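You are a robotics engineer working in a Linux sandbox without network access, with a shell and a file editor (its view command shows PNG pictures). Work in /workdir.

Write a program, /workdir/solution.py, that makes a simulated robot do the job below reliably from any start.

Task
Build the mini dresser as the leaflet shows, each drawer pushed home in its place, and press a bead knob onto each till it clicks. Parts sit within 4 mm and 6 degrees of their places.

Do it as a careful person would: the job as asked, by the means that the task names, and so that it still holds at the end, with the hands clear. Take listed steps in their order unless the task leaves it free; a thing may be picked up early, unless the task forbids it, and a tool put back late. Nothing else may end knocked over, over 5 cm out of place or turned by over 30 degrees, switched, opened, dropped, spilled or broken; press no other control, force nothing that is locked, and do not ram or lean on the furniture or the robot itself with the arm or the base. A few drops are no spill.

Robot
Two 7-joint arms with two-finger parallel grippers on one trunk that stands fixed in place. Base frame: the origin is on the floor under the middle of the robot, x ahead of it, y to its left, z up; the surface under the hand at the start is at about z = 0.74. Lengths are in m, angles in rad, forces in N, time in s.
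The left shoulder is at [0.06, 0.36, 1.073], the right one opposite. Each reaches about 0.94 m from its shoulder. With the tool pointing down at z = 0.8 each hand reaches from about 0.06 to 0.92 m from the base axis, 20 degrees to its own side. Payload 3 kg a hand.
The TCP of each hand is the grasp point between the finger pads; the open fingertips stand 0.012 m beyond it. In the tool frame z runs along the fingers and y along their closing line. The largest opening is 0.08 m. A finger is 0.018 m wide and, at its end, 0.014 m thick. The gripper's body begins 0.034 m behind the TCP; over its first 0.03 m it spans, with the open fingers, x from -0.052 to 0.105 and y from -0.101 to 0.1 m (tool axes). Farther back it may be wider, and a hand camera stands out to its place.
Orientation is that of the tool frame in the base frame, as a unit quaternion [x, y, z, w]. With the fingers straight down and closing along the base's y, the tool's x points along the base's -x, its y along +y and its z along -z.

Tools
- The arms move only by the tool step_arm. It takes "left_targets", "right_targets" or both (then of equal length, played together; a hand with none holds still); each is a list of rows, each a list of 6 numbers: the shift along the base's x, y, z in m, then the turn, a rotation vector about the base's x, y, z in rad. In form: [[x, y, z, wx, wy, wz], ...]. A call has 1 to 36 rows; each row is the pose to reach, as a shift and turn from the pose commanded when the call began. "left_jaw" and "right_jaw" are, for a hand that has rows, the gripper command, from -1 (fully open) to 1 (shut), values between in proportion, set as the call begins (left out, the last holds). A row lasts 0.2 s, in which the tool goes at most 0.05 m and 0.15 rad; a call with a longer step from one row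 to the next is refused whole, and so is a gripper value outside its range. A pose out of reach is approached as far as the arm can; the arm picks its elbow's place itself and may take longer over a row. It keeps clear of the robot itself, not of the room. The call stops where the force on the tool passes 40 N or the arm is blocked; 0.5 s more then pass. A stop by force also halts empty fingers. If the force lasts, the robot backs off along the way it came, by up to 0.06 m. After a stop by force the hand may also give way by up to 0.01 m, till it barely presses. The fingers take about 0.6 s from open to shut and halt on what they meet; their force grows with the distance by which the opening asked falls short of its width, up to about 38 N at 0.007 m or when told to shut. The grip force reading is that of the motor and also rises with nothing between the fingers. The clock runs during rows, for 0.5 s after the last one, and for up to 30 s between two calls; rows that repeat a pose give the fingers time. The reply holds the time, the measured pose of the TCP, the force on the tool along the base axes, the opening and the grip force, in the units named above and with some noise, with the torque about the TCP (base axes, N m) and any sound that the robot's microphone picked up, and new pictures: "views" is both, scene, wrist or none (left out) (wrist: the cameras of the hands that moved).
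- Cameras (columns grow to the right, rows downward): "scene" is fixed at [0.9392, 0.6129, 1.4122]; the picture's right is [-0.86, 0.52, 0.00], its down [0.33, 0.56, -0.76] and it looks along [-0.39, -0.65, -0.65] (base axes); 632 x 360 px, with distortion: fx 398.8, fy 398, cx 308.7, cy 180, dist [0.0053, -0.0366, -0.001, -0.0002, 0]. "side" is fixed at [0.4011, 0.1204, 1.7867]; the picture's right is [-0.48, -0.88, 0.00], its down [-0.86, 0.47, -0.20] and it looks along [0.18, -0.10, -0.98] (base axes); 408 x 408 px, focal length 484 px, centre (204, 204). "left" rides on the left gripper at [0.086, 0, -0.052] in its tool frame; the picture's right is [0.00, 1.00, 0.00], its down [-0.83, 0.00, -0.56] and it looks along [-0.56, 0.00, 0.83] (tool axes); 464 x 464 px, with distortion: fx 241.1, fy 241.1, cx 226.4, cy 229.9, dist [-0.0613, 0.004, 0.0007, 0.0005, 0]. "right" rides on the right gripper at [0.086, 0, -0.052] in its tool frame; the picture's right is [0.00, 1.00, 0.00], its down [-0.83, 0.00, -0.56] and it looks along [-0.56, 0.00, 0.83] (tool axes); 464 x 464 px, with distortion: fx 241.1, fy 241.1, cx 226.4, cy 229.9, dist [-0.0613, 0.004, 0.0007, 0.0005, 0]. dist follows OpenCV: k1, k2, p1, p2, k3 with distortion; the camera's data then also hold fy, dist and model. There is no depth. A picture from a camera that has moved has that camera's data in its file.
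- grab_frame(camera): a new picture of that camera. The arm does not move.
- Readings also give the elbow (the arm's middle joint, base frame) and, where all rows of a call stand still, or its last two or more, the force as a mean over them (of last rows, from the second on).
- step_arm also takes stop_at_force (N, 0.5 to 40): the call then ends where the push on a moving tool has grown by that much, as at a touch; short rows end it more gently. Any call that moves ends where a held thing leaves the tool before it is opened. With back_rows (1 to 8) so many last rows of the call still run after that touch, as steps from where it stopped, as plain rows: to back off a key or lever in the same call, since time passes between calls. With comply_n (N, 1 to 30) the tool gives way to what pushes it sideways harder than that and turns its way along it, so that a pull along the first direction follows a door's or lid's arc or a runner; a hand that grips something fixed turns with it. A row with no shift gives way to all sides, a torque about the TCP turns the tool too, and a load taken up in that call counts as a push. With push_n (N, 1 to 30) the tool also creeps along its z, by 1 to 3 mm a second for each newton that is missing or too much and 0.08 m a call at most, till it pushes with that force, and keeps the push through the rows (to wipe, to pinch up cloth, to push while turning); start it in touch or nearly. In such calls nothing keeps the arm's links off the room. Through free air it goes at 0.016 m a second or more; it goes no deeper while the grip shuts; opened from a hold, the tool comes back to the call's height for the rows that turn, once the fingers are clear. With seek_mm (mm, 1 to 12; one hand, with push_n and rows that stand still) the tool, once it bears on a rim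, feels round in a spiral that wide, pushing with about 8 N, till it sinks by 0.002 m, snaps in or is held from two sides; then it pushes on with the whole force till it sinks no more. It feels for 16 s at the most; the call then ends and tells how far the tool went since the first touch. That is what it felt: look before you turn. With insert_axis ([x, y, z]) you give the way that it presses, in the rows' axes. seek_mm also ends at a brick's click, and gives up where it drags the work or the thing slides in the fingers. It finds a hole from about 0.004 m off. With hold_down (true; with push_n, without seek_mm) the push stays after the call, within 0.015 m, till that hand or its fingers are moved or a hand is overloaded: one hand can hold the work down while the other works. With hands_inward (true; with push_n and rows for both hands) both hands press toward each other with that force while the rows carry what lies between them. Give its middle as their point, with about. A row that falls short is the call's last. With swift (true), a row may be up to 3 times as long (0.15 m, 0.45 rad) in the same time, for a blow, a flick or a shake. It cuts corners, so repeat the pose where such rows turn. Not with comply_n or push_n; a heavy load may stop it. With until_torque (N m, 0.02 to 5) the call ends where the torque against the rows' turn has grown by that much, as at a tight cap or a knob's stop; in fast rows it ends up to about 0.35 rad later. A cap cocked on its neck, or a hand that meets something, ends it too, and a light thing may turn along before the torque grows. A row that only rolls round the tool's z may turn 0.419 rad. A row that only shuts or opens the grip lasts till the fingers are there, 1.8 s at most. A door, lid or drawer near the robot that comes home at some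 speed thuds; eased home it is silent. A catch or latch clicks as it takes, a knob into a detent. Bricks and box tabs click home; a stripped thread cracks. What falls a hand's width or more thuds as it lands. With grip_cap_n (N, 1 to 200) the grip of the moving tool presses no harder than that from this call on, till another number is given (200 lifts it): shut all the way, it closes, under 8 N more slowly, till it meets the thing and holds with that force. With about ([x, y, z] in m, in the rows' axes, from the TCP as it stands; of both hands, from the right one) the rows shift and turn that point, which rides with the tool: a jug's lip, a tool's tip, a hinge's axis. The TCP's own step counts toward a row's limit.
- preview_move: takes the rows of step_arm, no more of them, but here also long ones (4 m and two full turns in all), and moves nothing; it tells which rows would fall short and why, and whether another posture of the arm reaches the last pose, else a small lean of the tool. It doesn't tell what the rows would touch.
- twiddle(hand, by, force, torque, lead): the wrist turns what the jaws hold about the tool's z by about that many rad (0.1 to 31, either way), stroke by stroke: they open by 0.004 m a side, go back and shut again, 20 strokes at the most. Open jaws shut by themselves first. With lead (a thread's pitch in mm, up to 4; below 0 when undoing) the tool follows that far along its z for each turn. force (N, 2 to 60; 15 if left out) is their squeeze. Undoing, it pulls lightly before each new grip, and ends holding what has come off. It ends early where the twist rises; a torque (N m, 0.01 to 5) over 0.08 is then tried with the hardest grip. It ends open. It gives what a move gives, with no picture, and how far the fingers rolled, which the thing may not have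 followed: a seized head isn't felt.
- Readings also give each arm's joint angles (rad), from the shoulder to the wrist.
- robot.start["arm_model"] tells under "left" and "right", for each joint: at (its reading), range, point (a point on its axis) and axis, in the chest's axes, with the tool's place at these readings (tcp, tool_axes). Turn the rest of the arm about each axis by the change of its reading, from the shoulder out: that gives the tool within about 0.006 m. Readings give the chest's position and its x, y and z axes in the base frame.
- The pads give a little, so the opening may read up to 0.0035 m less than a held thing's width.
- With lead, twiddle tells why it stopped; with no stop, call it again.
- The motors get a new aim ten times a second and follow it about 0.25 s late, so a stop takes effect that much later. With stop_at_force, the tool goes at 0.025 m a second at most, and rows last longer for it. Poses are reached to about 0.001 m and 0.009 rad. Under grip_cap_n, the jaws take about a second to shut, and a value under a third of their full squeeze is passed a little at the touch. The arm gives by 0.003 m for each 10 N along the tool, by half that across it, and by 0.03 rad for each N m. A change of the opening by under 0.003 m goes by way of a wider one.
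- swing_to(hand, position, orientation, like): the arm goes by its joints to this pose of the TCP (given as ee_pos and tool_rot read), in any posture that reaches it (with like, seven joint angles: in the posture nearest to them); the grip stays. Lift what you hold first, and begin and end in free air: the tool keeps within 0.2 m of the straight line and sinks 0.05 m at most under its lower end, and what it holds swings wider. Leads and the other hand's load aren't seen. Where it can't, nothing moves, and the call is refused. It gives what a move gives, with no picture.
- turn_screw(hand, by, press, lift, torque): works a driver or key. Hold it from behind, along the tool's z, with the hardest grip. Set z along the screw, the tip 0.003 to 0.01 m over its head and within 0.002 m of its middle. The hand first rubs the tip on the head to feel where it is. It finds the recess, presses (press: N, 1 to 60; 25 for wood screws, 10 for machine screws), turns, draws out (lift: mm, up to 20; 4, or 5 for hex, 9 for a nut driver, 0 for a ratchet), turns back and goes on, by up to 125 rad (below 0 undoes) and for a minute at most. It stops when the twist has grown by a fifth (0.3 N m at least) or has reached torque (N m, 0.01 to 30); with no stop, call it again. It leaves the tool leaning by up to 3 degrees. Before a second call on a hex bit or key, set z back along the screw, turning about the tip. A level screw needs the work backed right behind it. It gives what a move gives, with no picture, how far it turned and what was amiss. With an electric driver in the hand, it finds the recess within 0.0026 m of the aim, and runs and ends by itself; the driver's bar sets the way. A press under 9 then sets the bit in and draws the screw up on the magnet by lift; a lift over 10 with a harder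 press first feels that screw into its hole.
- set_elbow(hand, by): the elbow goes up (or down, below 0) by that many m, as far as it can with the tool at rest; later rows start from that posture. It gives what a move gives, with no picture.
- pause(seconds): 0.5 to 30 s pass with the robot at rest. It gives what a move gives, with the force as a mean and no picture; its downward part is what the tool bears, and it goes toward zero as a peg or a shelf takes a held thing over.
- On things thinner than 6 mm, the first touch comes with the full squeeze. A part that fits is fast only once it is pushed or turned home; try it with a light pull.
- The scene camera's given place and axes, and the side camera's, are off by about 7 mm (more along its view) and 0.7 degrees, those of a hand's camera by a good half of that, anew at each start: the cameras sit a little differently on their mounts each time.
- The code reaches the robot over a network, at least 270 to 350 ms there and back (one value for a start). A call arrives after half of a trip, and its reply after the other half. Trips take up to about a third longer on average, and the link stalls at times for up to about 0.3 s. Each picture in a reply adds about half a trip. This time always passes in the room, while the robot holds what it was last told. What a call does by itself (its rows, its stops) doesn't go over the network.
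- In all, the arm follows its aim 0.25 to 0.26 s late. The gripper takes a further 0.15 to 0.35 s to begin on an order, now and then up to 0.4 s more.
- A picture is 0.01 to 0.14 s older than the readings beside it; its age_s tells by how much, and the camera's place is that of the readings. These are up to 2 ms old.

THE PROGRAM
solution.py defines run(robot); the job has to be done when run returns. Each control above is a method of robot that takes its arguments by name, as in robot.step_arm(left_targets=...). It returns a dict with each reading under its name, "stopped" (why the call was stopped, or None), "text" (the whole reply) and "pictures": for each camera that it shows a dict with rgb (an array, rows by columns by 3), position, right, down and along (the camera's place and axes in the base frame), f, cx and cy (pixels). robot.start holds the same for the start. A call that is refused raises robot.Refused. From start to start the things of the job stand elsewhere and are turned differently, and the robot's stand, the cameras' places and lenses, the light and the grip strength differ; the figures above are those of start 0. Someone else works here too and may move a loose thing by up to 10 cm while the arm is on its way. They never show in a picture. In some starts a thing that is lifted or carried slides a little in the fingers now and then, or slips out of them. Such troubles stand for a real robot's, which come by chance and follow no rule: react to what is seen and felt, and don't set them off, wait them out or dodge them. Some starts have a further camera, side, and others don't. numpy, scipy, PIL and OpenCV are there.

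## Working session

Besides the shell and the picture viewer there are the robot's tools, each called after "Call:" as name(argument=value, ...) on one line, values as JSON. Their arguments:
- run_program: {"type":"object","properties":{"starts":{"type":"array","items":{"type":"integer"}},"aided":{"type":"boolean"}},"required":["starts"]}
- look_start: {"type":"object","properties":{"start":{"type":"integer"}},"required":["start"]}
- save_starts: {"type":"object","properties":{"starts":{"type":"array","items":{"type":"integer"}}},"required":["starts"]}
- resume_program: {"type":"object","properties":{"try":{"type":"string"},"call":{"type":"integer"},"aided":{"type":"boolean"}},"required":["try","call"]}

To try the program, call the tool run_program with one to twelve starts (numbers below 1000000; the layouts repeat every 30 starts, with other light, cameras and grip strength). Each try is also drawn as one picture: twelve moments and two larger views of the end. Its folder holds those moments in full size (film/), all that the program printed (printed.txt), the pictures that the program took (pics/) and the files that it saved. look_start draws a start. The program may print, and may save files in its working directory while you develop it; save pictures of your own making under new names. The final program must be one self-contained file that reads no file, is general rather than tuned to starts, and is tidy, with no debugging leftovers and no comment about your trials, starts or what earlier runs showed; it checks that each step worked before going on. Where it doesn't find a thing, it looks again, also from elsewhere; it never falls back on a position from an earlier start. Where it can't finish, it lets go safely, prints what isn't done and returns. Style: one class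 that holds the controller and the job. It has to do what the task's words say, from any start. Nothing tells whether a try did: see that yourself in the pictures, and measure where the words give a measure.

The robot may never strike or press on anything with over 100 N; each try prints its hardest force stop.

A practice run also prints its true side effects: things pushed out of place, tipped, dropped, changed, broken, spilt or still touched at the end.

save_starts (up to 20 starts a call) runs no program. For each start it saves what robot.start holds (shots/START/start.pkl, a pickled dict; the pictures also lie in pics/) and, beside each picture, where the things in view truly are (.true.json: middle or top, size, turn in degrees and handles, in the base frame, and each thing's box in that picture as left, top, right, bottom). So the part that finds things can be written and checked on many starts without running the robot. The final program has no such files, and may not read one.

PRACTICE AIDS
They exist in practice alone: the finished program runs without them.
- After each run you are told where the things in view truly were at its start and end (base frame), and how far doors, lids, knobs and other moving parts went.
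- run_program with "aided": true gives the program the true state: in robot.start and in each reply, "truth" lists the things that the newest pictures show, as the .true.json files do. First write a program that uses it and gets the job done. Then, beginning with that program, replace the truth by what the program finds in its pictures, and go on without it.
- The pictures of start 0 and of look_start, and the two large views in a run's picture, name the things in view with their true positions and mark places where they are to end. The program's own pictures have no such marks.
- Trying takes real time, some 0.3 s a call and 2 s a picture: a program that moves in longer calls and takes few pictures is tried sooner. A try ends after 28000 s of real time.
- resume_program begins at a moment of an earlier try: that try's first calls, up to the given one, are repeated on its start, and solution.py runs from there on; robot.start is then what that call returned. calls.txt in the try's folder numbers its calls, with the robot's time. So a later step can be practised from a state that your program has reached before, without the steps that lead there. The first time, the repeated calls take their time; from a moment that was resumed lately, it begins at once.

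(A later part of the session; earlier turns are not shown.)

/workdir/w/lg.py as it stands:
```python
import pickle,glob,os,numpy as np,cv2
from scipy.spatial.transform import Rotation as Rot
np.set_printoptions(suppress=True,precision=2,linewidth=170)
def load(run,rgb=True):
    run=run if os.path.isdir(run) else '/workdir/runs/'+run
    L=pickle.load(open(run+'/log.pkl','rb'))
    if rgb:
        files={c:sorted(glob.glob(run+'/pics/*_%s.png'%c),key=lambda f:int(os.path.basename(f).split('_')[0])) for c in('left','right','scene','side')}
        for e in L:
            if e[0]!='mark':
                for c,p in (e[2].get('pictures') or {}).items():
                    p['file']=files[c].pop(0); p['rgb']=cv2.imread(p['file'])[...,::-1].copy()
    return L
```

```bash
cd /workdir/w; python lv.py 025_start220 'blue drawer' -a | grep -v 'creep' | cut -c1-200 | awk '/step blue drawer 3/{exit} {print}' | tail -42
```

```text
  #539 965s l r1 [-195.8 0.3 6.2 -179.3 40.9 0.6] F [-0.6 0.3 -0.4] w79.8  
  #540 967s l r2 [-195.8 0.4 6.1 -179.3 40.9 0.6] F [-1.0 0.2 -1.0] w53.5  
  #541 968s l r2 [-195.3 1.6 21.6 -179.3 40.9 0.6] F [0.7 0.4 -0.1] w53.5  
  #542 970s l r3 [-153.0 -30.1 76.2 -180.1 40.1 -0.3] F [-0.7 -0.2 0.1] w53.5  
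   slid blue drawer [0.1 -0.0 0.7 0.2 1.5 -0.1]
   sway blue drawer [0.4 0.6]
  #544 977s l r3 [-138.8 -29.5 74.9 -179.5 41.5 -0.0] F [-0.9 1.0 -0.5] w53.5  
  #545 978s l r5 [-118.2 -29.5 74.4 -179.4 41.5 0.0] F [0.1 -0.1 -0.4] w53.5  
   inject blue drawer [-82.6 -29.8 72.0 -0.1 0.0 0.3]
  #546 980s l r4 [-104.4 -28.9 74.6 -180.2 41.5 -0.5] F [-0.6 0.0 0.7] w59.6  
  #547 982s l r2 [-104.2 -28.8 74.7 -180.2 41.5 -0.5] F [0.8 0.3 -0.3] w0.0  
  #548 983s l r1 [-104.2 -28.8 74.7 -180.2 41.5 -0.5] F [0.3 0.4 -0.4] w0.0  
   setback blue drawer the blue drawer slipped out of the fingers
#549 step blue drawer 1
  #550 988s l r11 [-55.6 292.1 129.5 -152.1 36.6 17.5] F [0.0 0.2 -0.7] w0.0  
  #551 991s r r10 [-98.4 -27.2 243.6 -0.1 -10.0 0.1] F [1.1 0.0 0.4] w79.4  
  #553 994s r r4 [-169.8 -58.6 190.4 -0.1 -9.9 0.3] F [-0.2 0.6 0.4] w79.4  
   spot blue drawer 0.46 v[83] seat [-61.5 0.0 -66.3 -0.0 -0.0 -178.8] 
  #556 1010s r r35 [-84.1 -55.9 92.5 158.7 35.4 0.8] F [-0.4 -0.3 -0.1] w21.5  
  #557 1012s r r10 [-73.2 -54.7 80.7 181.2 42.1 1.2] F [0.6 -0.4 2.8] w21.5  
   fit blue drawer 0.07 v[84] seat [-61.5 -1.3 -66.3 0.0 -0.1 178.8] 
   fit blue drawer 0.07 v[84] seat [-61.5 -1.3 -66.3 0.0 -0.1 178.8] 
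  #559 1023s r r36 [-94.3 -35.6 175.2 36.4 0.6 -0.0] F [0.1 0.8 0.9] w80.1  
  #560 1027s r r13 [-99.0 -28.7 174.9 0.0 -10.0 -0.2] F [0.4 -0.4 0.1] w80.1  
  #562 1030s r r3 [-170.9 -58.8 190.2 0.0 -9.9 -0.1] F [-0.1 -0.1 -0.5] w80.1  
   spot blue drawer 0.48 v[86] seat [-61.4 -0.4 -66.2 -0.0 -0.0 -179.4] 
  #565 1040s r r34 [-84.2 -55.7 76.6 157.0 35.4 0.5] F [-0.9 0.8 -0.2] w80.0  
  #566 1043s r r10 [-70.8 -53.0 78.2 179.9 42.5 3.8] F [-0.6 -5.7 38.5] w80.0  
  #567 1044s r r13 [-69.7 -51.6 77.9 180.1 42.6 4.4] F [0.0 -0.5 0.5] w80.1 stopped in row 2 (right hand): the force on the tool passed its limit at 41 N (the readings are from after the stop) q [0.86
   setback blue drawer the right arm was stopped
#567 step blue drawer 2
  #569 1046s r r1 [-73.7 -56.2 79.1 180.7 42.1 -0.1] F [0.3 -0.2 0.5] w21.3  
   fit blue drawer 0.03 v[87] seat [-65.3 -2.3 -66.2 0.0 0.1 179.6] 
   fit blue drawer 0.03 v[87] seat [-65.3 -2.3 -66.2 0.0 0.1 179.6] 
  #571 1057s r r36 [-93.8 -35.8 175.3 32.8 -0.6 0.5] F [0.1 0.8 0.4] w79.7  
  #572 1060s r r12 [-99.0 -29.9 174.8 -0.0 -9.8 0.3] F [-0.2 -0.2 -0.7] w79.7  
  #574 1063s r r3 [-171.8 -58.4 189.3 -0.0 -10.0 0.1] F [0.0 0.0 -0.4] w79.7  
  #576 1067s r r8 [-94.1 -271.5 181.9 -0.0 -10.1 0.1] F [0.5 -0.1 0.5] w79.7  
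  #578 1072s r r10 [-80.1 -196.3 162.6 40.1 -7.8 -6.4] F [-0.3 -0.2 -0.1] w79.7  
  #580 1076s r r10 [-151.3 79.6 152.2 30.2 -8.5 -5.0] F [0.0 0.0 0.0] w79.7  
  #582 1081s r r12 [-191.9 -246.8 153.8 -0.3 -9.9 0.4] F [0.1 0.7 -1.0] w79.7  
   setback blue drawer could not find the blue drawer
```

```bash
cd /workdir/w; python lv.py 025_start210 'teal drawer' -a | grep -v 'creep' | cut -c1-170 | awk '/step teal drawer 2/{exit} {print}' | grep -A16 inject | head -24; echo; python lv.py 025_start211 'pink drawer' -a | grep -v 'creep' | cut -c1-170 | awk '/step pink drawer 4/{exit} {print}' | grep -A48 inject | cut -c1-130| head -50; python lv.py 025_start211 'teal knob' -a | head -6 | cut -c1-420
```

```text
   inject teal drawer [-98.3 -31.3 23.0 0.0 0.3 -0.1]
  #404 761s l r4 [-119.0 -29.7 24.8 -180.4 40.4 0.3] F [-0.3 0.4 1.3] w59.6  
  #405 763s l r2 [-119.1 -29.9 25.0 -180.5 40.7 -0.0] F [0.4 0.4 0.5] w51.3  
  #406 764s l r1 [-119.1 -29.9 25.1 -180.5 40.7 -0.0] F [0.8 0.6 0.2] w51.3  
   setback teal drawer the teal drawer slipped out of the fingers
#407 step teal drawer 1
  #408 770s l r12 [-95.4 291.6 129.7 -151.8 36.7 18.0] F [0.2 -0.9 -0.3] w51.3  
  #409 772s r r9 [-115.5 -29.5 193.1 -0.5 -9.9 0.1] F [0.6 -0.4 -1.0] w80.0  
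  #411 775s r r3 [-169.8 -59.4 188.3 -0.5 -9.8 0.2] F [-0.4 0.2 0.7] w80.0  
  #413 778s r r8 [-93.7 -270.4 178.6 -0.3 -10.1 -0.1] F [0.9 0.3 -0.5] w80.0  
  #415 782s r r10 [-81.4 -196.6 162.2 40.4 -7.7 -6.5] F [0.2 -0.3 -0.7] w80.0  
  #417 786s r r10 [-149.6 78.3 151.9 30.4 -8.8 -5.2] F [0.1 0.6 0.4] w80.0  
  #419 790s r r12 [-192.2 -251.2 153.4 -0.0 -9.8 0.1] F [0.0 0.7 -0.2] w80.0  
   setback teal drawer could not find the teal drawer

   inject pink drawer [-135.9 -142.5 79.4 -0.4 0.7 -0.2]
  #335 654s r r4 [-159.7 -9.8 85.4 -0.2 -10.1 -0.1] F [0.2 -0.1 0.3] w57.5  
  #336 656s r r2 [-159.6 -9.8 85.5 -0.2 -10.1 -0.1] F [-1.3 0.6 0.2] w0.0  
  #337 658s r r1 [-159.6 -9.8 85.5 -0.2 -10.1 -0.1] F [0.6 0.3 0.2] w0.0  
   setback pink drawer the pink drawer slipped out of the fingers
#338 step pink drawer 1
  #339 661s r r6 [-191.1 -9.9 251.4 -0.2 -9.9 0.1] F [0.1 0.6 -0.8] w80.1  
   spot pink drawer 0.71 v[67] at [-148.9 -78.1 3.1 0.0 0.0 -0.3] 
  #342 668s r r21 [-184.1 -77.6 84.7 89.6 -0.1 -10.1] F [1.2 -0.3 0.1] w26.4  
  #345 670s r r1 [-183.9 -76.9 65.4 90.1 -0.7 -9.9] F [0.5 0.1 -0.2] w26.4  
  #346 673s r r9 [-184.5 -77.2 24.7 90.1 -0.7 -9.9] F [1.2 0.0 -0.8] w26.4  
  #347 675s r r4 [-184.8 -78.8 20.5 90.1 -0.7 -9.9] F [1.2 -0.4 -0.6] w26.4  
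  #348 676s r r1 [-185.3 -77.6 21.0 90.6 -1.0 -10.1] F [-0.7 -0.3 0.4] w26.4  
  #349 678s r r2 [-185.4 -77.6 21.1 90.6 -1.0 -10.2] F [-0.7 0.0 0.6] w5.3  
  #350 679s r r2 [-185.7 -77.6 33.7 90.7 -1.0 -10.1] F [0.8 0.6 0.5] w5.3  
  #352 681s r r3 [-195.0 1.6 43.3 90.4 -0.1 -10.0] F [-0.3 -0.1 -0.6] w5.3  
  #353 683s r r6 [-195.4 0.4 25.8 89.9 -0.1 -10.0] F [-0.5 -0.3 -0.3] w5.3  
  #354 685s r r6 [-195.7 0.2 20.8 89.9 -0.1 -10.0] F [0.1 0.5 -0.1] w5.3 stopped in row 6 (right hand): TOUCH 
  #355 687s r r2 [-195.8 0.2 20.8 89.9 -0.1 -10.0] F [-0.1 0.5 -0.8] w26.5  
  #356 688s r r4 [-196.7 -0.3 70.9 89.9 -0.1 -10.0] F [0.1 -0.6 -0.2] w26.5  
  #357 693s r r19 [-66.3 -299.7 189.9 -0.0 -0.2 0.1] F [0.0 0.7 0.7] w26.5  
  #359 697s l r11 [-195.0 1.3 72.9 -179.6 39.8 0.4] F [0.4 0.2 -0.4] w79.7  
  #362 699s l r1 [-195.5 -0.4 52.4 -179.4 40.5 0.2] F [-0.7 -0.9 0.8] w79.7  
  #363 702s l r9 [-197.0 -0.3 11.8 -179.5 40.5 0.3] F [0.1 -0.8 1.0] w79.7  
  #364 704s l r5 [-195.2 0.8 6.0 -180.2 40.0 -0.6] F [0.3 0.2 1.0] w79.7  
  #365 705s l r1 [-196.0 0.5 6.0 -179.6 40.2 0.4] F [0.9 1.4 -0.1] w79.7  
  #366 706s l r2 [-196.1 -0.0 6.2 -179.8 40.1 0.2] F [0.7 -0.1 0.1] w53.5  
  #367 708s l r2 [-197.1 -0.9 21.3 -179.8 40.1 0.2] F [-0.2 0.3 -0.5] w53.5  
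  #368 709s l r2 [-154.8 30.7 26.4 -179.8 40.1 0.2] F [0.4 -0.4 -0.7] w53.5  
   fit pink drawer 0.20 v[70] seat [-110.1 -0.7 -5.5 2.9 -4.8 -1.1] 
   fit pink drawer 0.25 v[70] seat [-111.6 -0.5 -8.6 0.1 -0.5 -0.1] 
   fit pink drawer 0.38 v[70] seat [-110.3 0.6 -0.7 -0.7 6.9 1.4] 
   fit pink drawer 0.39 v[70] seat [-110.3 0.6 -0.7 -0.8 6.9 1.5] 
   fit pink drawer 0.39 v[70] seat [-110.3 0.6 -0.8 -0.7 6.9 1.4] 
   fit pink drawer 0.39 v[70] seat [-110.3 0.6 -0.6 -0.8 6.9 1.4] 
   fit pink drawer 0.22 v[70] seat [-112.2 -0.7 -6.5 -0.6 6.7 0.4] 
   slid pink drawer [-0.5 -0.2 0.7 -0.2 -0.1 -0.2]
   fit middle panel 0.21 v[70] seat [-0.1 -0.8 -0.1 -0.1 0.0 -0.3] 
   fit left panel 0.26 v[70] seat [0.9 0.5 -0.3 -0.1 -0.1 -0.4] 
   sway pink drawer [-0.1 0.9]
  #370 714s l r3 [-137.9 30.9 26.3 -180.0 40.1 0.0] F [0.5 0.2 0.7] w53.5  
  #371 718s l r13 [-86.2 30.9 27.0 -180.0 40.1 0.0] F [-0.6 -0.2 0.1] w53.5  
   inject pink drawer [-51.9 30.6 23.4 -0.1 -0.2 -0.2]
  #372 719s l r4 [-70.7 31.1 26.9 -179.8 39.8 0.6] F [0.2 0.5 0.0] w59.9  
  #373 722s l r2 [-70.7 31.1 26.9 -179.8 39.8 0.6] F [-0.3 0.3 -0.3] w53.1  
  #374 723s l r1 [-70.7 31.1 26.9 -179.8 39.8 0.6] F [0.6 0.1 0.0] w53.1  
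   enter pink drawer [-29.9 0.7 2.1 0.3 0.1 -0.1] [0.6 0.1 0.0]
  #375 724s l r2 [-70.7 31.1 26.9 -179.8 39.8 0.6] F [-0.5 -0.1 0.7] w68.1  
  #376 726s l r3 [-101.3 30.6 26.7 -179.8 39.9 0.6] F [-0.4 -0.1 0.4] w68.1  
  #377 728s l r1 [-92.8 30.6 23.8 -179.8 40.1 0.2] F [-0.1 0.2 0.7] w53.0  
#848 step teal knob 0
  #850 1540s r r6 [-63.0 -331.7 68.2 -7.4 -9.9 1.2] F [-0.4 0.2 -0.1] w39.9  
   hole teal knob 0.85 0.60
  #853 1542s r r2 [-31.9 -335.0 41.6 0.1 -10.1 -0.0] F [0.1 0.8 -0.1] w39.9  
  #854 1545s r r9 [-30.2 -334.3 9.8 -0.0 -10.0 0.0] F [0.2 0.2 -0.1] w39.9 the right forearm leant on something, up to 11 N | stopped in row 8 (right hand): the arm was blocked (forearm on something outside) q [2.43, -0.7, -2.35, 2.2, -0.74, 0.75, 0.64]
   setback teal knob the right arm was stoppedException ignored on flushing sys.stdout:
BrokenPipeError: [Errno 32] Broken pipe
```

```bash
cd /workdir/w; cat > t28.py <<'E'
import sys,glob
from lg import *
np.set_printoptions(suppress=True,precision=2,linewidth=200)
for run in sys.argv[1:]:
  for r in sorted(glob.glob('/workdir/runs/'+run)):
    L=load(r,False); R=[e[2] for e in L if e[0]!='mark' and 'right_elbow' in e[2]]
    out=[]
    for h,s in(('left',1),('right',-1)):
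        E=np.array([x[h+'_elbow'] for x in R]); Q=np.array([x[h+'_joint angles'] for x in R])
        out.append('%s ymax %.2f zmin %.2f q1 %.2f..%.2f q3 %.2f..%.2f'%(h[0],(E[:,1]*s).max(),E[:,2].min(),Q[:,0].min(),Q[:,0].max(),Q[:,2].min(),Q[:,2].max()))
    print(r[-12:],*out,sep=' | ')
E
python t28.py '020*' '025*'; python - <<'E'
from lg import *
np.set_printoptions(suppress=True,precision=2,linewidth=200)
L=load('025_start211',False); n=-1; last=None
for e in L:
    if e[0]=='mark':
        if e[2][0]=='step' and 300<n<860 and last is not None: print(n,e[2][1:],np.array(last['right_elbow']),np.array(last['right_joint angles']))
        continue
    n+=1
    if 'right_elbow' in e[2]: last=e[2]
E
grep -n -i "wall" fast.py mock.py | head
```

```text
020_start210 | l ymax 0.37 zmin 1.21 q1 -0.25..1.21 q3 -0.54..0.83 | r ymax 0.37 zmin 1.23 q1 -0.08..0.94 q3 -0.54..0.43
020_start211 | l ymax 0.37 zmin 1.30 q1 -0.10..1.49 q3 -0.92..0.43 | r ymax 0.36 zmin 1.25 q1 -0.06..0.74 q3 -0.23..0.50
020_start212 | l ymax 0.39 zmin 1.31 q1 -0.30..1.75 q3 -1.03..0.39 | r ymax 0.38 zmin 1.28 q1 -0.01..0.80 q3 -0.24..0.47
020_start213 | l ymax 0.39 zmin 1.19 q1 -0.34..1.02 q3 -0.46..0.78 | r ymax 0.36 zmin 1.16 q1 -0.15..0.81 q3 -0.31..0.41
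020_start214 | l ymax 0.48 zmin 1.27 q1 -2.28..1.52 q3 -1.17..2.52 | r ymax 0.40 zmin 1.25 q1 0.24..0.96 q3 -0.34..0.32
020_start215 | l ymax 0.50 zmin 1.32 q1 -0.57..1.64 q3 -1.30..0.36 | r ymax 0.38 zmin 1.26 q1 0.07..0.88 q3 -0.22..0.48
020_start216 | l ymax 0.44 zmin 1.28 q1 -0.91..1.58 q3 -1.23..0.81 | r ymax 0.38 zmin 1.21 q1 0.11..0.88 q3 -0.27..0.43
020_start217 | l ymax 0.42 zmin 1.32 q1 -0.57..2.29 q3 -1.92..0.43 | r ymax 0.39 zmin 1.26 q1 0.13..0.92 q3 -0.27..0.43
020_start218 | l ymax 0.43 zmin 1.21 q1 -0.52..0.97 q3 -0.46..0.55 | r ymax 0.37 zmin 1.11 q1 -0.13..0.84 q3 -0.27..0.46
020_start219 | l ymax 0.37 zmin 1.28 q1 -0.08..0.76 q3 -0.10..0.45 | r ymax 0.37 zmin 1.28 q1 -0.11..0.60 q3 -0.10..0.46
020_start220 | l ymax 0.41 zmin 1.30 q1 -0.25..1.45 q3 -1.18..0.48 | r ymax 0.38 zmin 1.24 q1 0.10..0.85 q3 -0.21..0.44
020_start221 | l ymax 0.41 zmin 1.20 q1 -0.42..0.96 q3 -0.45..0.46 | r ymax 0.39 zmin 1.11 q1 -0.04..0.84 q3 -0.23..0.36
025_start210 | l ymax 0.37 zmin 1.21 q1 -0.23..1.37 q3 -0.71..0.49 | r ymax 0.37 zmin 1.22 q1 -0.08..1.46 q3 -0.95..0.43
025_start211 | l ymax 0.39 zmin 1.29 q1 -0.18..1.57 q3 -1.02..0.42 | r ymax 0.51 zmin 1.16 q1 -0.05..2.86 q3 -2.39..0.50
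025_start212 | l ymax 0.38 zmin 1.32 q1 -0.05..0.68 q3 -0.33..0.42 | r ymax 0.38 zmin 1.28 q1 -0.01..0.67 q3 -0.15..0.47
025_start213 | l ymax 0.39 zmin 1.19 q1 -0.29..1.39 q3 -1.33..0.41 | r ymax 0.37 zmin 1.16 q1 -0.14..1.09 q3 -0.73..0.41
025_start215 | l ymax 0.51 zmin 1.30 q1 -2.21..0.70 q3 -0.61..2.52 | r ymax 0.38 zmin 1.26 q1 0.08..0.93 q3 -0.28..0.48
025_start217 | l ymax 0.49 zmin 1.26 q1 -0.79..2.64 q3 -2.02..1.36 | r ymax 0.39 zmin 1.26 q1 0.13..0.79 q3 -0.29..0.43
025_start220 | l ymax 0.45 zmin 1.26 q1 -0.76..1.46 q3 -0.73..0.54 | r ymax 0.43 zmin 1.24 q1 0.10..2.67 q3 -2.45..0.45
025_start221 | l ymax 0.41 zmin 1.20 q1 -0.43..0.97 q3 -0.47..0.56 | r ymax 0.39 zmin 1.11 q1 -0.04..0.83 q3 -0.24..0.36
322 ('pink drawer', 0) [ 0.16 -0.33  1.38] [0.12 0.08 0.21 2.31 0.06 0.96 0.3 ]
338 ('pink drawer', 1) [ 0.22 -0.25  1.33] [ 0.46  0.39  0.34  2.17 -0.01  0.73  0.78]
397 ('pink drawer', 2) [ 0.12 -0.35  1.39] [ 0.13 -0.05  0.09  2.46  0.01  0.74  0.21]
418 ('pink drawer', 3) [ 0.12 -0.35  1.39] [ 0.13 -0.05  0.09  2.46  0.01  0.74  0.21]
431 ('pink drawer', 4) [ 0.08 -0.35  1.4 ] [ 0.27 -0.2   0.14  2.71  0.14  0.79  0.3 ]
443 ('pink drawer', 5) [ 0.08 -0.35  1.4 ] [ 0.29 -0.2   0.13  2.7   0.13  0.8   0.31]
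455 ('pink drawer', 6) [ 0.08 -0.35  1.4 ] [ 0.33 -0.2   0.08  2.71  0.12  0.8   0.33]
467 ('pink drawer', 7) [ 0.08 -0.35  1.4 ] [ 0.37 -0.19  0.04  2.71  0.12  0.79  0.32]
479 ('pink drawer', 8) [ 0.08 -0.35  1.4 ] [ 0.44 -0.19 -0.03  2.7   0.09  0.8   0.34]
491 ('pink drawer', 9) [ 0.08 -0.35  1.4 ] [ 0.48 -0.19 -0.07  2.71  0.08  0.79  0.34]
503 ('pink drawer', 10) [ 0.08 -0.36  1.4 ] [ 0.52 -0.19 -0.11  2.71  0.07  0.79  0.35]
515 ('pink drawer', 11) [ 0.08 -0.36  1.4 ] [ 0.56 -0.19 -0.15  2.71  0.05  0.79  0.38]
527 ('orange drawer', 0) [ 0.08 -0.36  1.4 ] [ 0.6  -0.2  -0.2   2.71  0.05  0.79  0.37]
541 ('teal drawer', 0) [ 0.2  -0.29  1.36] [ 0.58  0.25 -0.21  2.48  0.21  0.59  0.19]
595 ('orange drawer', 0) [ 0.13 -0.35  1.39] [ 0.48 -0.05 -0.26  2.46 -0.02  0.74  0.23]
649 ('blue drawer', 0) [ 0.13 -0.35  1.39] [ 0.55 -0.05 -0.32  2.46 -0.02  0.73  0.24]
703 ('pink drawer', 0) [ 0.13 -0.35  1.39] [ 0.58 -0.05 -0.36  2.46 -0.03  0.74  0.25]
716 ('pink drawer', 1) [ 0.09 -0.38  1.4 ] [ 0.76 -0.21 -0.36  2.71 -0.    0.79  0.41]
728 ('pink drawer', 2) [ 0.09 -0.38  1.4 ] [ 0.81 -0.21 -0.41  2.71 -0.02  0.79  0.43]
740 ('pink drawer', 3) [ 0.09 -0.38  1.4 ] [ 0.87 -0.22 -0.48  2.71 -0.04  0.79  0.44]
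752 ('pink drawer', 4) [ 0.09 -0.39  1.4 ] [ 0.94 -0.23 -0.54  2.71 -0.07  0.78  0.47]
764 ('pink drawer', 5) [ 0.1  -0.39  1.4 ] [ 0.99 -0.24 -0.6   2.7  -0.08  0.79  0.47]
776 ('pink drawer', 6) [ 0.1 -0.4  1.4] [ 1.07 -0.24 -0.68  2.7  -0.11  0.8   0.5 ]
788 ('pink drawer', 7) [ 0.1  -0.41  1.39] [ 1.13 -0.26 -0.75  2.71 -0.16  0.79  0.53]
800 ('pink drawer', 8) [ 0.1  -0.41  1.39] [ 1.21 -0.28 -0.83  2.71 -0.2   0.8   0.56]
812 ('pink drawer', 9) [ 0.11 -0.42  1.39] [ 1.29 -0.3  -0.92  2.7  -0.24  0.81  0.59]
824 ('pink drawer', 10) [ 0.12 -0.44  1.38] [ 1.36 -0.35 -1.    2.7  -0.3   0.82  0.64]
836 ('pink drawer', 11) [ 0.12 -0.45  1.38] [ 1.44 -0.39 -1.08  2.69 -0.37  0.84  0.7 ]
848 ('teal knob', 0) [ 0.13 -0.46  1.38] [ 1.47 -0.41 -1.11  2.69 -0.39  0.84  0.71]
854 ('teal knob', 1) [ 0.29 -0.48  1.28] [ 2.43 -0.7  -2.35  2.2  -0.74  0.75  0.64]
856 ('teal knob', 2) [ 0.28 -0.48  1.28] [ 2.41 -0.68 -2.33  2.22 -0.74  0.75  0.63]
fast.py:39:            if v<0.06: s.note('wall',v,h)
```

```bash
cd /workdir/w; python lv.py 025_start217 '^top' -a | cut -c1-330 | head -24; echo; python lv.py 025_start212 'right shelf' -a | cut -c1-200 | awk '/step right shelf 3/{exit} {print}' | grep -A40 'step right shelf 1' | grep -v '^left_\|^right_\|^chest\|^time' | head -30; cat t17.py
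```

```text
#226 step top 0
  #227 466s r r12 [-87.0 -208.1 147.1 100.3 -10.0 44.0] F [-0.6 0.2 0.8] w80.0  
  #229 468s l r7 [-162.5 200.3 71.9 -15.1 0.2 -0.3] F [0.3 0.1 -0.3] w67.7  
  #232 471s l r1 [-162.1 200.5 52.3 -15.0 -0.0 -0.3] F [-0.2 0.9 -0.6] w67.7  
  #233 474s l r9 [-161.6 200.9 12.3 -15.1 0.1 -0.2] F [0.2 -0.9 0.8] w67.7  
  #234 476s l r5 [-161.7 201.3 6.2 -14.5 -0.3 0.2] F [-0.4 0.3 -0.9] w67.7  
  #235 477s l r1 [-161.1 200.8 7.3 -15.0 0.2 0.4] F [-0.4 0.4 -1.4] w67.7  
  #236 479s l r2 [-161.7 200.1 7.1 -15.1 0.1 0.5] F [0.2 -0.5 1.7] w43.3  
  #237 481s l r4 [-161.6 200.0 32.6 -15.1 0.1 0.5] F [0.4 -0.9 -1.2] w43.3  
  #238 484s l r10 [-144.5 25.0 75.4 -0.0 0.0 -37.9] F [-0.9 0.8 0.2] w43.3  
   under 70.16 32.01
  #240 488s r r12 [-80.8 -245.9 235.5 73.6 8.2 25.8] F [-0.2 0.6 -0.7] w80.0  
  #241 494s l r36 [-145.5 1.3 146.3 -90.6 0.7 -19.1] F [0.3 -0.1 -0.5] w43.3 left hand out of reach, approached as far as the arm can: row 26 (row 26: joint 6, 7 at its end (1 is at the shoulder); short by 0.005 m and 0.035 rad) q [-0.53, 0.55, 1.28, 2.23, 2.62, -0.57, -3.65]
   fit top 0.14 v[54, 55] at [-144.8 0.9 115.9 -6.0 4.5 90.2] 
   fit top 0.07 v[54, 55] at [-145.1 -8.9 103.4 -15.5 14.2 88.9] 
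   fit top 0.38 v[54, 55] at [-144.5 0.0 125.3 -15.2 14.9 88.8] 
   fit top 0.14 v[54, 55] at [-145.4 1.0 116.0 -6.0 4.4 90.3] 
   fit top 0.05 v[54, 55] at [-143.8 -2.2 99.3 -6.1 5.3 90.2] 
   fit top 0.40 v[54, 55] at [-144.5 0.0 125.3 -15.3 15.0 88.8] 
   fit top 0.06 v[54, 55] at [-143.9 -11.4 100.0 -18.6 17.3 88.7] 
   slid top [0.4 -0.1 -0.5 0.5 0.0 0.1]
   tops [[0.4 0.3] [0.5 1.1] [-0.4 0.9] [0.2 0.7]]
  #244 504s l r21 [-142.1 0.4 144.3 -92.5 1.4 -19.1] F [-1.1 -0.3 -0.8] w43.3 left hand out of reach, approached as far as the arm can: row 3 (row 3: joint 6, 7 at its end (1 is at the shoulder); short by 0.005 m and 0.052 rad) q [-0.52, 0.56, 1.28, 2.23, 2.59, -0.56, -3.66]
  #245 506s l r23 [-139.5 0.2 141.7 -95.0 2.1 -18.9] F [-0.8 -0.3 -0.2] w43.3 left hand out of reach, approached as far as the arm can: row 5 (row 5: joint 6, 7 at its end (1 is at the shoulder); short by 0.004 m and 0.017 rad) q [-0.52, 0.56, 1.29, 2.23, 2.55, -0.56, -3.66]

#128 step right shelf 1
  #129 277s l r28 [-142.5 327.3 210.6 -10.6 -10.3 -0.1] F [0.1 -0.7 0.2] w80.0  
  #130 278s l r5 [-147.2 327.2 220.8 -0.2 -10.0 0.0] F [0.1 0.6 0.0] w80.0  
   spot right shelf 0.84 v[36] at [-111.9 334.6 -4.9 0.4 1.0 0.5] 
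  #134 283s l r7 [-112.9 334.5 36.8 -0.0 -0.1 0.1] F [0.3 0.2 -0.1] w9.0  
  #135 288s l r23 [-111.5 334.9 8.6 -0.0 -0.1 0.1] F [0.5 0.0 -0.6] w9.0 stopped in row 20 (left hand): TOUCH 
  #136 291s l r12 [-115.5 305.8 8.7 -0.0 0.0 0.2] F [1.4 1.8 3.9] w9.1  
   dragged [[-1.0 0.0 0.0 0.4] [0.0 1.0 0.0 0.4] [0.0 0.0 -1.0 0.8] [0.0 0.0 0.0 1.0]] [1.4 1.8 3.9] time_s: 291.1
left joints allow a turn about the tool's z of: [4.538, -2.967]
  #137 292s l r2 [-117.3 305.7 67.5 -0.0 0.0 0.1] F [0.3 -0.7 0.3] w9.0  
   setback right shelf the right shelf lay where it could not be gripped
#137 step right shelf 2
  #138 294s l r4 [-142.1 334.8 166.6 -0.1 -9.6 -0.1] F [0.0 0.2 1.1] w79.9  
   spot right shelf 0.76 v[37] at [-111.3 310.6 -12.0 12.4 -1.1 1.1] 
  #141 303s l r28 [-114.8 315.1 73.4 -156.2 -1.1 -0.1] F [0.0 -0.2 0.1] w65.8  
  #142 305s l r8 [-110.4 311.6 60.1 -178.6 0.2 0.3] F [-0.1 0.0 0.1] w65.8  
   spot right shelf 0.88 v[38] at [-114.0 310.4 -7.0 16.6 -0.3 1.0] 
  #145 308s l r1 [-113.8 312.0 39.6 -179.2 -0.0 0.1] F [-0.2 -0.4 0.8] w65.8  
  #146 311s l r9 [-113.2 309.8 1.0 -179.2 -0.0 0.2] F [0.5 0.5 0.2] w65.8  
  #147 313s l r5 [-114.1 310.8 -5.0 -178.7 0.2 -0.3] F [0.0 -1.0 -0.5] w65.8  
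  #148 314s l r1 [-114.2 311.6 -4.8 -178.7 -0.5 -0.0] F [-0.1 -0.2 0.1] w65.8  
  #149 316s l r2 [-113.7 310.1 2.3 -179.0 -0.0 -0.0] F [-1.6 -0.9 6.3] w4.7 stopped in row 1 (left hand): the force on the tool passed its limit at 40 N (the readings are from after the stop) q [0.15,
   setback right shelf the left arm was stopped
# drops and slides over all logged runs
import sys,os
from vt import *
np.set_printoptions(suppress=True,precision=1,linewidth=200)
for d in sorted(glob.glob('/workdir/runs/0*')):
    run=os.path.basename(d)
    if not os.path.exists(d+'/log.pkl') or int(run[:3])<int(sys.argv[1]): continue
    try: L=load(run,False)
    except Exception as e: continue
    step='';grip={};out=[];n=-1;picks=0;last={};prev={}
    for e in L:
        if e[0]=='mark':
            a=e[2]
            if a[0]=='step': step=a[1]
            if a[0]=='slid':
                v=np.linalg.norm(a[2][:3])
                if v>5 and abs(v-last.get(a[1],0))>4: out.append('slide %s %s pick%d'%(a[1],a[2],picks))
                last[a[1]]=v
            continue
        n+=1; r=e[2]
        if e[0]!='step_arm' or 'refused' in r: continue
        h='left' if 'left_targets' in e[1] else 'right'; p=np.array(r[h+'_ee_pos'])*1e3
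        if e[1].get(h+'_jaw')==1 and r[h+'_gripper_width']>0.002: grip[h]=(p,r['time_s']); picks+=1
        elif h+'_jaw' in e[1]: grip.pop(h,None)
        elif h in grip and (r[h+'_gripper_width']<0.001 or 'left the tool' in r['text']):
            out.append('DROP %s %s #%d pick%d: before %s after %s dt %.1f..%.1f %s'%(step,h,n,picks,prev[h][0]-grip[h][0],p-grip[h][0],prev[h][1]-grip[h][1],r['time_s']-grip[h][1],'thud' if 'thud' in r['text'] else '')); grip.pop(h)
        prev[h]=(p,r['time_s'])
    print(run,'picks',picks,*['\n     '+o for o in out])
```

```bash
cd /workdir/w; python - <<'E'
from lg import *
import glob
np.set_printoptions(suppress=True,precision=2,linewidth=200)
for r in sorted(glob.glob('/workdir/runs/02[0145]*')):
    L=load(r,False); step='survey'; out=[]; n=-1; last=None; q=[]
    for e in L:
        if e[0]=='mark':
            if e[2][0]=='step': step=e[2][1]
            if e[2][0]=='short' and 'out of reach' in e[2][2]: out.append(step+':'+e[2][1][0])
            if e[2][0]=='under' and not q: q=np.array(last['left_joint angles'])
        elif 'right_elbow' in e[2]: last=e[2]
    print(r[-12:],q,sorted(set(out)))
E
grep -n "swing_to\|set_elbow" -A12 mock.py | head -60; grep -ln "swing_to" proto*.py src_0*/*.py; grep -l swing_to ../runs/*/calls.txt | head
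```

```text
020_start210 [-0.25  0.62  0.83  2.22  0.72  0.24 -1.85] []
020_start211 [ 0.88  0.24 -0.29  2.48  1.59  0.6  -0.84] []
020_start212 [ 1.08  0.17 -0.41  2.6   1.72  0.56 -0.91] []
020_start213 [-0.34  0.66  0.78  2.14  0.56  0.35 -1.81] []
../runs/005_start5/calls.txt
../runs/008_start0/calls.txt
../runs/009_start0/calls.txt
../runs/010_start0/calls.txt
../runs/011_start0/calls.txt
../runs/011_start1/calls.txt
../runs/011_start2/calls.txt
../runs/011_start3/calls.txt
../runs/011_start4/calls.txt
../runs/011_start6/calls.txtTraceback (most recent call last):
  File "<stdin>", line 10, in <module>
ValueError: The truth value of an array with more than one element is ambiguous. Use a.any() or a.all()
```

```bash
cd /workdir/w; python - <<'E'
from lg import *
import glob
np.set_printoptions(suppress=True,precision=2,linewidth=200)
for r in sorted(glob.glob('/workdir/runs/02[045]*')):
    L=load(r,False); step='survey'; out=[]; n=-1; last=None; q=[]
    for e in L:
        if e[0]=='mark':
            if e[2][0]=='step': step=e[2][1]
            if e[2][0]=='short' and 'out of reach' in e[2][2]: out.append(step+':'+e[2][1][0])
            if e[2][0]=='under' and not len(q): q=np.array(last['left_joint angles'])
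        elif 'right_elbow' in e[2]: last=e[2]
    print(r[-12:],q,sorted(set(out)))
for r in ('008_start0','011_start1','011_start2'):
    for e in load(r,False):
        if e[0]=='swing_to': print(r,{k:(np.array(v) if not isinstance(v,str) else v) for k,v in e[1].items()}, e[2].get('refused') or np.array(e[2][e[1]['hand']+'_joint angles']), [l[:150] for l in e[2].get('text','').split('\n') if not l.startswith(('left','right','chest','time'))])
E
grep -n "def \|^class" fast.py
```

```text
020_start210 [-0.25  0.62  0.83  2.22  0.72  0.24 -1.85] []
020_start211 [ 0.88  0.24 -0.29  2.48  1.59  0.6  -0.84] []
020_start212 [ 1.08  0.17 -0.41  2.6   1.72  0.56 -0.91] []
020_start213 [-0.34  0.66  0.78  2.14  0.56  0.35 -1.81] []
020_start214 [ 0.53  0.19 -0.06  2.55  1.49  0.59 -2.46] []
020_start215 [ 0.94  0.11 -0.39  2.68  1.63  0.59 -0.96] []
020_start216 [ 0.85  0.3  -0.45  2.42  1.46  0.72 -0.84] []
020_start217 [ 0.95  0.11 -0.4   2.68  1.64  0.59 -0.96] []
020_start218 [ 0.17  0.46  0.17  2.14  1.1   0.62 -0.62] []
020_start219 [] []
020_start220 [ 0.34  0.19  0.13  2.56  1.46  0.56 -2.45] []
020_start221 [ 0.09  0.47  0.24  2.13  1.06  0.6  -0.61] []
024_start210 [-0.29  0.65  0.87  2.24  0.64  0.2  -1.79] []
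024_start211 [] []
024_start213 [ 0.19  0.5   0.24  2.09  1.09  0.57 -2.14] []
024_start214 [ 0.21  0.19  0.26  2.56  1.45  0.54 -2.45] []
024_start216 [ 0.97  0.33 -0.57  2.41  1.47  0.77 -0.84] []
024_start218 [ 0.36  0.45 -0.04  2.13  1.19  0.69 -0.67] []
024_start219 [ 2.28 -1.28 -1.97  2.4  -1.56  0.43  1.42] []
024_start221 [ 0.45  0.46 -0.13  2.13  1.22  0.73 -0.68] []
025_start210 [ 0.29  0.46  0.28  2.16  1.22  0.47 -2.15] []
025_start211 [ 1.    0.26 -0.41  2.48  1.61  0.62 -0.83] []
025_start212 [] []
025_start213 [ 0.3   0.5   0.12  2.08  1.15  0.6  -2.16] []
025_start215 [-1.9  -0.13  2.45  2.68  1.65  0.62 -0.96] []
025_start217 [-0.79  0.87  1.28  2.37  2.48 -0.29 -2.26] ['top:l']
025_start220 [ 0.48  0.19 -0.    2.56  1.49  0.58 -2.47] []
025_start221 [-0.08  0.49  0.43  2.16  0.98  0.53 -0.57] []
7:def segd(a,b,c,d):
9:class Mock:
11:    def __init__(s,O,top):
19:    def reply(s,text=''):
23:    def pic(s,h):
26:    def pause(s,seconds): return s.reply()
27:    def grab_frame(s,camera): return {'pictures':{camera:s.pic(camera)}}
28:    def note(s,k,v,h):
30:    def check(s,h):
45:    def follow(s,h,R,real):
57:    def preview_move(s,**k):
60:    def swing_to(s,hand,position,orientation,like):
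67:    def step_arm(s,**k):
93:def refine(item,views,*a,**k):
97:def overlap(*a,**k): return 1.0
98:def spot(item,*a,**k): return 1.0,m.K[item.name].pose
99:def calibrate(views,plinth): return np.eye(4),1.0
100:def shade(view,pose,points):
104:def mark(self,*a):
```

```bash
cd /workdir/w; cat fast.py; python - <<'E'
from lg import *
import glob
np.set_printoptions(suppress=True,precision=2,linewidth=200)
for r in sorted(glob.glob('/workdir/runs/0[01]*'))[:60]:
    try: L=load(r,False)
    except Exception: continue
    S=[e for e in L if e[0]=='swing_to']
    for e in S[:2]: print(r[-12:],np.array(e[1]['position']),np.array(e[1].get('like',[])), e[2].get('refused') or np.array(e[2][e[1]['hand']+'_joint angles']), [l[:150] for l in e[2].get('text','').split('\n') if not l.startswith(('left','right','chest','time'))])
E
```

```text
# fast.py [layout numbers] : kinematic mock with arm model and perfect vision
import re,sys,os,numpy as np,time
import arm
src=open('/workdir/solution.py').read(); exec(compile(src,'/workdir/solution.py','exec'))
np.set_printoptions(suppress=True,precision=2,linewidth=200)
LAY=[((685,-5),(-175,-28,-176)),((585,45),(-176,143,-91)),((535,45),(-197,80,87)),((735,45),(-163,25,-27)),((585,95),(-170,-20,-162)),((535,95),(-150,164,87)),((635,95),(-211,167,91)),((535,95),(-163,200,75)),((735,95),(-151,93,-87)),((585,-5),(-151,57,-96)),((585,95),(-160,-3,-20)),((735,95),(-190,134,78)),((635,95),(-172,115,143)),((585,-55),(-163,190,-90)),((585,-5),(-163,190,-90)),((685,45),(-160,-10,119)),((585,95),(-170,151,-129)),((685,45),(-176,146,31)),((635,45),(-163,190,-90)),((535,45),(-163,190,-90)),((635,95),(-176,159,-146)),((735,-55),(-184,206,-103)),((535,45),(-124,-29,-94)),((685,45),(-193,206,-81)),((735,45),(-163,190,-90)),((535,95),(-183,131,-170)),((585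,-55),(-172,124,12)),((735,45),(-196,97,-98)),((585,45),(-151,69,-75)),((535,95),(-186,107,-109)),((535,-55),(-190,30,10)),((735,-55),(-140,-20,100))]
def segd(a,b,c,d):
    t=np.linspace(0,1,8)[:,None]; return np.linalg.norm((a+t*(b-a))[:,None]-(c+t*(d-c))[None],axis=2).min()
class Mock:
    class Refused(Exception): pass
    def __init__(s,O,top):
        s.K=K=make_kit(); s.o=o=at(*O,748); K['plinth'].pose=o@at(z=18); s.rows=s.calls=s.pics=0; s.step='survey'; s.worst={}
        for n,a in{'back panel':at(-65,190,57,90),'right panel':at(25,140,57),'middle panel':at(25,190,57),'left panel':at(25,240,57),'right shelf':at(-110,335,11.5),'left shelf':at(15,335,11.5),
            'pink drawer':at(-117,-245,21),'teal drawer':at(8,-155,21),'orange drawer':at(-117,-155,21),'blue drawer':at(8,-245,21),'top':at(top[0],top[1],6,top[2]+90),
            'pink knob':at(-153.5,-335,8.1),'teal knob':at(-93.5,-335,8.1),'orange knob':at(-33.5,-335,8.1),'blue knob':at(26.5,-335,8.1)}.items(): K[n].pose=o@a
        for n,a in EXTRA.items(): K[n].pose=o@at(*a)
        s.q={h:arm.AM[h]['at'].copy() for h in('left','right')}; s.P={h:frame(*arm.fk(h,s.q[h])[:2]) for h in s.q}; s.w={'left':80,'right':80}; s.held={}
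        s.start=s.reply(); s.start['pictures']={h:s.pic(h) for h in s.P}; s.start['arm_model']=arm.D['arm_model']; s.start['chest position']=arm.CH
    def reply(s,text=''):
        r={'text':text,'stopped':None,'pictures':{}}
        for h,P in s.P.items(): r.update({h+'_ee_pos':list(P[:3,3]),h+'_tool_rot':list(Rotation.from_matrix(P[:3,:3]).as_quat()),h+'_wrist_force':[0,0,0],h+'_gripper_width':s.w[h]*MM,h+'_joint angles':list(s.q[h]),h+'_elbow':list(arm.fk(h,s.q[h])[2][3])})
        return r
    def pic(s,h):
        s.pics+=1; C=s.P[h]@MOUNT
        return dict(rgb=np.zeros((8,8,3),np.uint8),position=C[:3,3],right=C[:3,0],down=C[:3,1],along=C[:3,2],f=241,cx=230,cy=230)
    def pause(s,seconds): return s.reply()
    def grab_frame(s,camera): return {'pictures':{camera:s.pic(camera)}}
    def note(s,k,v,h):
        if k not in s.worst or v<s.worst[k][0]: s.worst[k]=(v,s.step,coordinates(inverse(s.o@at(z=18))@s.P[h],-70 if h=='left' else 70).round().astype(int))
    def check(s,h):
        q=s.q[h]; lo,hi=arm.AM[h]['range'].T; m=np.minimum(q-lo,hi-q); s.note(h[0]+' limit j%d'%(m.argmin()+1),m.min(),h) if m.min()<0.15 else None
        if q[3]<0.85: s.note(h[0]+' stretch',q[3],h)
        F={g:arm.fk(g,s.q[g]) for g in s.q}
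        x,_,pts,ax=F[h]; sv=np.linalg.svd(np.r_[np.cross(ax,x-pts).T,ax.T*.3])[1][-1]
        if sv<0.04: s.note(h[0]+' sing '+s.step.split()[-1],sv,h)
        if abs(q[2])>1.0: s.note(h[0]+' q3',-abs(q[2]),h)
        if h=='right':
            v=F[h][2][3][1]-s.o[1,3]+0.51
            if v<0.06: s.note('wall',v,h)
        S={g:[(F[g][2][3],F[g][2][4]),(F[g][2][4],F[g][2][6]),(F[g][2][6],F[g][0]-0.1*F[g][1][:,2])] for g in F}
        d=min(segd(*a,*b) for a in S['left'] for b in S['right'])
        if d<0.22: s.note('arms',d,h)
        z=F[h][2][4][2]-0.748
        if z<0.17: s.note(h[0]+' wrist z',z,h)
    def follow(s,h,R,real):
        q=s.q[h]; P0=s.P[h]; short=0
        for r in R:
            G=frame(P0[:3,3]+r[:3],twist(r)[:3,:3]@P0[:3,:3]); q1=arm.track(h,q,G[:3,3],G[:3,:3],it=4 if real else 14); P=frame(*arm.fk(h,q1)[:2]); d=apart(P,G)
            if d[0]>1: q1=arm.track(h,q1,G[:3,3],G[:3,:3],it=8); P=frame(*arm.fk(h,q1)[:2]); d=apart(P,G)
            bad=d[0]>2 or d[1]>1; short=max(short,d[0] if bad else 0)
            if real:
                s.q[h]=q1; s.P[h]=G; s.check(h)
                if np.abs(q1-q).max()>0.5: s.note(h[0]+' jump',-np.abs(q1-q).max(),h)
                if bad: s.note(h[0]+' SHORT',-d[0],h)
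            q=q1
        return short
    def preview_move(s,**k):
        h='left' if 'left_targets' in k else 'right'
        return {'text':'fall short' if s.follow(h,np.array(k[h+'_targets']),False) else 'ok'}
    def swing_to(s,hand,position,orientation,like):
        h=hand; G=frame(position,Rotation.from_quat(orientation).as_matrix()); like=np.array(like); q=arm.track(h,like,G[:3,3],G[:3,:3],it=40,null=lambda q:.3*(like-q)); q=arm.track(h,q,G[:3,3],G[:3,:3]); q0=s.q[h]; P0=s.P[h]
        assert apart(frame(*arm.fk(h,q)[:2]),G)[0]<1,'swing'
        for t in np.linspace(0,1,12):
            s.q[h]=q0+t*(q-q0); s.P[h]=frame(*arm.fk(h,s.q[h])[:2]); s.check(h); s.note(h[0]+' swing dev',-np.linalg.norm(s.P[h][:3,3]-(P0[:3,3]*(1-t)+t*G[:3,3])),h)
        s.P[h]=G; s.calls+=1; s.swings=getattr(s,'swings',0)+1
        return s.reply()
    def step_arm(s,**k):
        h='left' if 'left_targets' in k else 'right'; R=np.array(k[h+'_targets']); s.rows+=len(R); s.calls+=1; text=''
        assert len(R)<=36
        T=[np.eye(4)]+[twist(r) for r in R]
        for a,b in zip(T,T[1:]):
            d=apart(a,b)
            if d[0]>50 or d[1]>8.59: raise s.Refused('long row %s'%d)
        if h+'_jaw' in k:
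            s.w0=s.w[h]; s.w[h]=40*(1-k[h+'_jaw'])
            if s.w[h]>0:
                if h in s.held:
                    p=s.held.pop(h)[0]; n=B.kit[s.step]
                    if h=='left' and offset(s.o,p.pose)[0]>-90 and abs(offset(s.o,p.pose)[1])<70: p.pose=s.o@at(z=18)@n.seat
            else:
                G=np.array(list(product((-6,0,6),np.arange(-s.w0/2,s.w0/2,.25),(0,4,8,11)))); ys=G[:,1]
                for p in list(s.K.values())[1:]:
                    pts=apply(inverse(p.pose)@s.P[h],G*MM); ins=np.any([((pts@b.planes[:,:3].T+b.planes[:,3])<0).all(1) for b in p.solids],0)
                    if ins.any() and ('drawer' not in p.name or apart(p.pose,s.o@at(z=18)@p.seat)[0]>20): s.w[h]=min(np.ptp(ys[ins]),17) if 'knob' in p.name else np.ptp(ys[ins]); s.held[h]=(p,inverse(s.P[h])@p.pose)
        if 'stop_at_force' in k and s.step=='survey':
            R=R[:1].copy(); R[0,:3]=[0,0,0.778-s.P[h][2,3]]; text='changed by as much as was asked'
        s.follow(h,R,True)
        if os.environ.get('T') and re.search(os.environ['T'],h[0]+' '+s.step): print('     ',s.step,h[0],len(R),coordinates(inverse(s.o@at(z=18))@s.P[h],-70 if h=='left' else 70).round().astype(int),s.q[h],'elb',arm.fk(h,s.q[h])[2][3])
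        if h in s.held:
            p,H=s.held[h]; p.pose=s.P[h]@H
            if 'knob' in p.name and h=='left' and -54<offset(s.o,p.pose)[0]: text='heard: snap'
        return s.reply(text)
def refine(item,views,*a,**k):
    T=m.K[item.name].pose
    if 'shelf' in item.name and apart(T,item.pose)[1]>90: T=m.K[item.name].pose=T@at(yaw=180)
    item.pose=T; return 1.0
def overlap(*a,**k): return 1.0
def spot(item,*a,**k): return 1.0,m.K[item.name].pose
def calibrate(views,plinth): return np.eye(4),1.0
def shade(view,pose,points):
    p=np.array(points)
    if abs(p[0,0])>30: return 10 if p[0,0]>0 else 100
    return 10 if p[0,0]>0 and np.abs(p[:,1]).max()<2 else 100
def mark(self,*a):
    if a[0]=='step': m.step=a[1]
DresserBuilder.mark=mark; DresserBuilder.note=lambda *a:None
EXTRA=eval(os.environ.get('EXTRA','{}'))
for i in (map(int,sys.argv[1:]) if sys.argv[1:] else range(len(LAY))):
    m=Mock(*LAY[i]); print('==',i,LAY[i]); B=DresserBuilder(m); B.run(); print('  calls',m.calls,'rows',m.rows,'pics',m.pics,'swings',getattr(m,'swings',0))
    for k,v in sorted(m.worst.items()): print('   %s %.3f'%(k,v[0]),*v[1:])
```

```bash
cd /workdir/w; grep -c swing_to ../runs/0[01]*/calls.txt | grep -v ':0' | tr '\n' ' '; ls ../runs/011_start1; grep -n -B3 -A12 "swing_to" ../runs/011_start1/solution.py | head -50; python - <<'E'
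from lg import *
import glob
np.set_printoptions(suppress=True,precision=2,linewidth=200)
L=load('025_start217',False); n=-1
for e in L:
    if e[0]=='mark':
        if e[2][0]=='step': print(n,e[2][1:],np.array(last['left_joint angles']),np.array(last['left_elbow']))
        if n>250: break
    else:
        n+=1
        if 'left_elbow' in e[2]: last=e[2]
        if n in(229,237,238): print('   ',n,np.array(last['left_joint angles']),np.array(last['left_elbow']))
print({k:np.array([j['range'] for j in v['joints']]) if 'joints' in v else v.keys() for k,v in L[0][2]['arm_model'].items()}['left'].T)
E
```

```text
../runs/005_start5/calls.txt:1 ../runs/008_start0/calls.txt:1 ../runs/009_start0/calls.txt:1 ../runs/010_start0/calls.txt:1 ../runs/011_start0/calls.txt:1 ../runs/011_start1/calls.txt:1 ../runs/011_start2/calls.txt:1 ../runs/011_start3/calls.txt:1 ../runs/011_start4/calls.txt:1 ../runs/011_start6/calls.txt:1 ../runs/014_start21/calls.txt:1 ../runs/015_start21/calls.txt:1 calls.txt
film
film.png
log.pkl
pics
printed.txt
solution.py
45-        p,R=s.pose(h); return s.move(h,p+d,R,**kw)
46-    def swing(s,h,p,R,like=None):
47-        a={} if like is None else {'like':[float(v) for v in like]}
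48:        s.last=s.r.swing_to(hand=h,position=[float(v) for v in p],orientation=[float(v) for v in Rot.from_matrix(R).as_quat()],**a)
49-        s.say(h,np.array(p),R)
50-    def extra(s):
51-        return ' | '.join(l for l in s.last['text'].split('\n') if not l.startswith(('left_','right_','chest','time_s','left joints','right joints','stops so far')))
52-    def snap(s,cam,tag=''):
53-        r=s.r.grab_frame(camera=cam)
54-        s.log.append((tag,cam,r,dict(s.last)))
55-        return r
56-    def save(s,name='log.pkl'): pickle.dump(s.log,open(name,'wb'))
57-    def aim(s,h,target,dist,R,**kw):
58-        along=R@np.array([-.562,0,.827]); cam=np.array(target)-dist*along
59-        return s.move(h,cam-R@np.array([.086,0,-.052]),R,**kw)
60-Z=np.array([0,0,1.]); EX=np.array([1.,0,0]); EY=np.array([0,1.,0])
30 ('back panel', 0) [-0.09 -0.15  0.29  2.56  0.14  0.79  0.7 ] [0.09 0.34 1.4 ]
52 ('right panel', 0) [ 0.21  0.31  0.23  2.15 -0.12  0.68 -1.04] [0.23 0.31 1.35]
73 ('middle panel', 0) [ 0.55  0.27  0.07  2.23 -0.17  0.56  0.76] [0.2  0.27 1.35]
94 ('left panel', 0) [ 0.48  0.18  0.05  2.37 -0.14  0.49  0.65] [0.18 0.29 1.37]
121 ('right shelf', 0) [ 0.44  0.12 -0.01  2.46 -0.11  0.46  0.53] [0.17 0.31 1.38]
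152 ('left shelf', 0) [ 1.64  0.38 -0.87  2.64 -0.04 -0.02  0.89] [0.11 0.19 1.35]
171 ('left shelf', 1) [ 1.32  0.33 -0.62  2.65  0.46  0.06  0.3 ] [0.15 0.21 1.35]
179 ('left shelf', 2) [ 1.74  0.34 -0.98  2.73  0.34 -0.09  0.49] [0.1  0.2  1.36]
198 ('left shelf', 3) [-0.12  0.49 -0.01  2.08 -0.06  1.   -3.22] [0.28 0.39 1.31]
226 ('top', 0) [ 1.    0.37 -0.15  2.35  2.19 -0.29 -1.36] [0.17 0.21 1.34]
    229 [-0.37  0.33  0.69  2.45  2.68 -0.48 -2.69] [0.23 0.37 1.35]
    237 [-0.22  0.42  0.57  2.45  2.51 -0.4  -2.49] [0.26 0.36 1.33]
    238 [-0.79  0.87  1.28  2.37  2.48 -0.29 -2.26] [0.29 0.49 1.26]
246 ('top', 1) [-0.52  0.56  1.29  2.23  2.55 -0.56 -3.66] [0.26 0.38 1.33]Traceback (most recent call last):
  File "<stdin>", line 13, in <module>
AttributeError: 'dict_keys' object has no attribute 'T'
```

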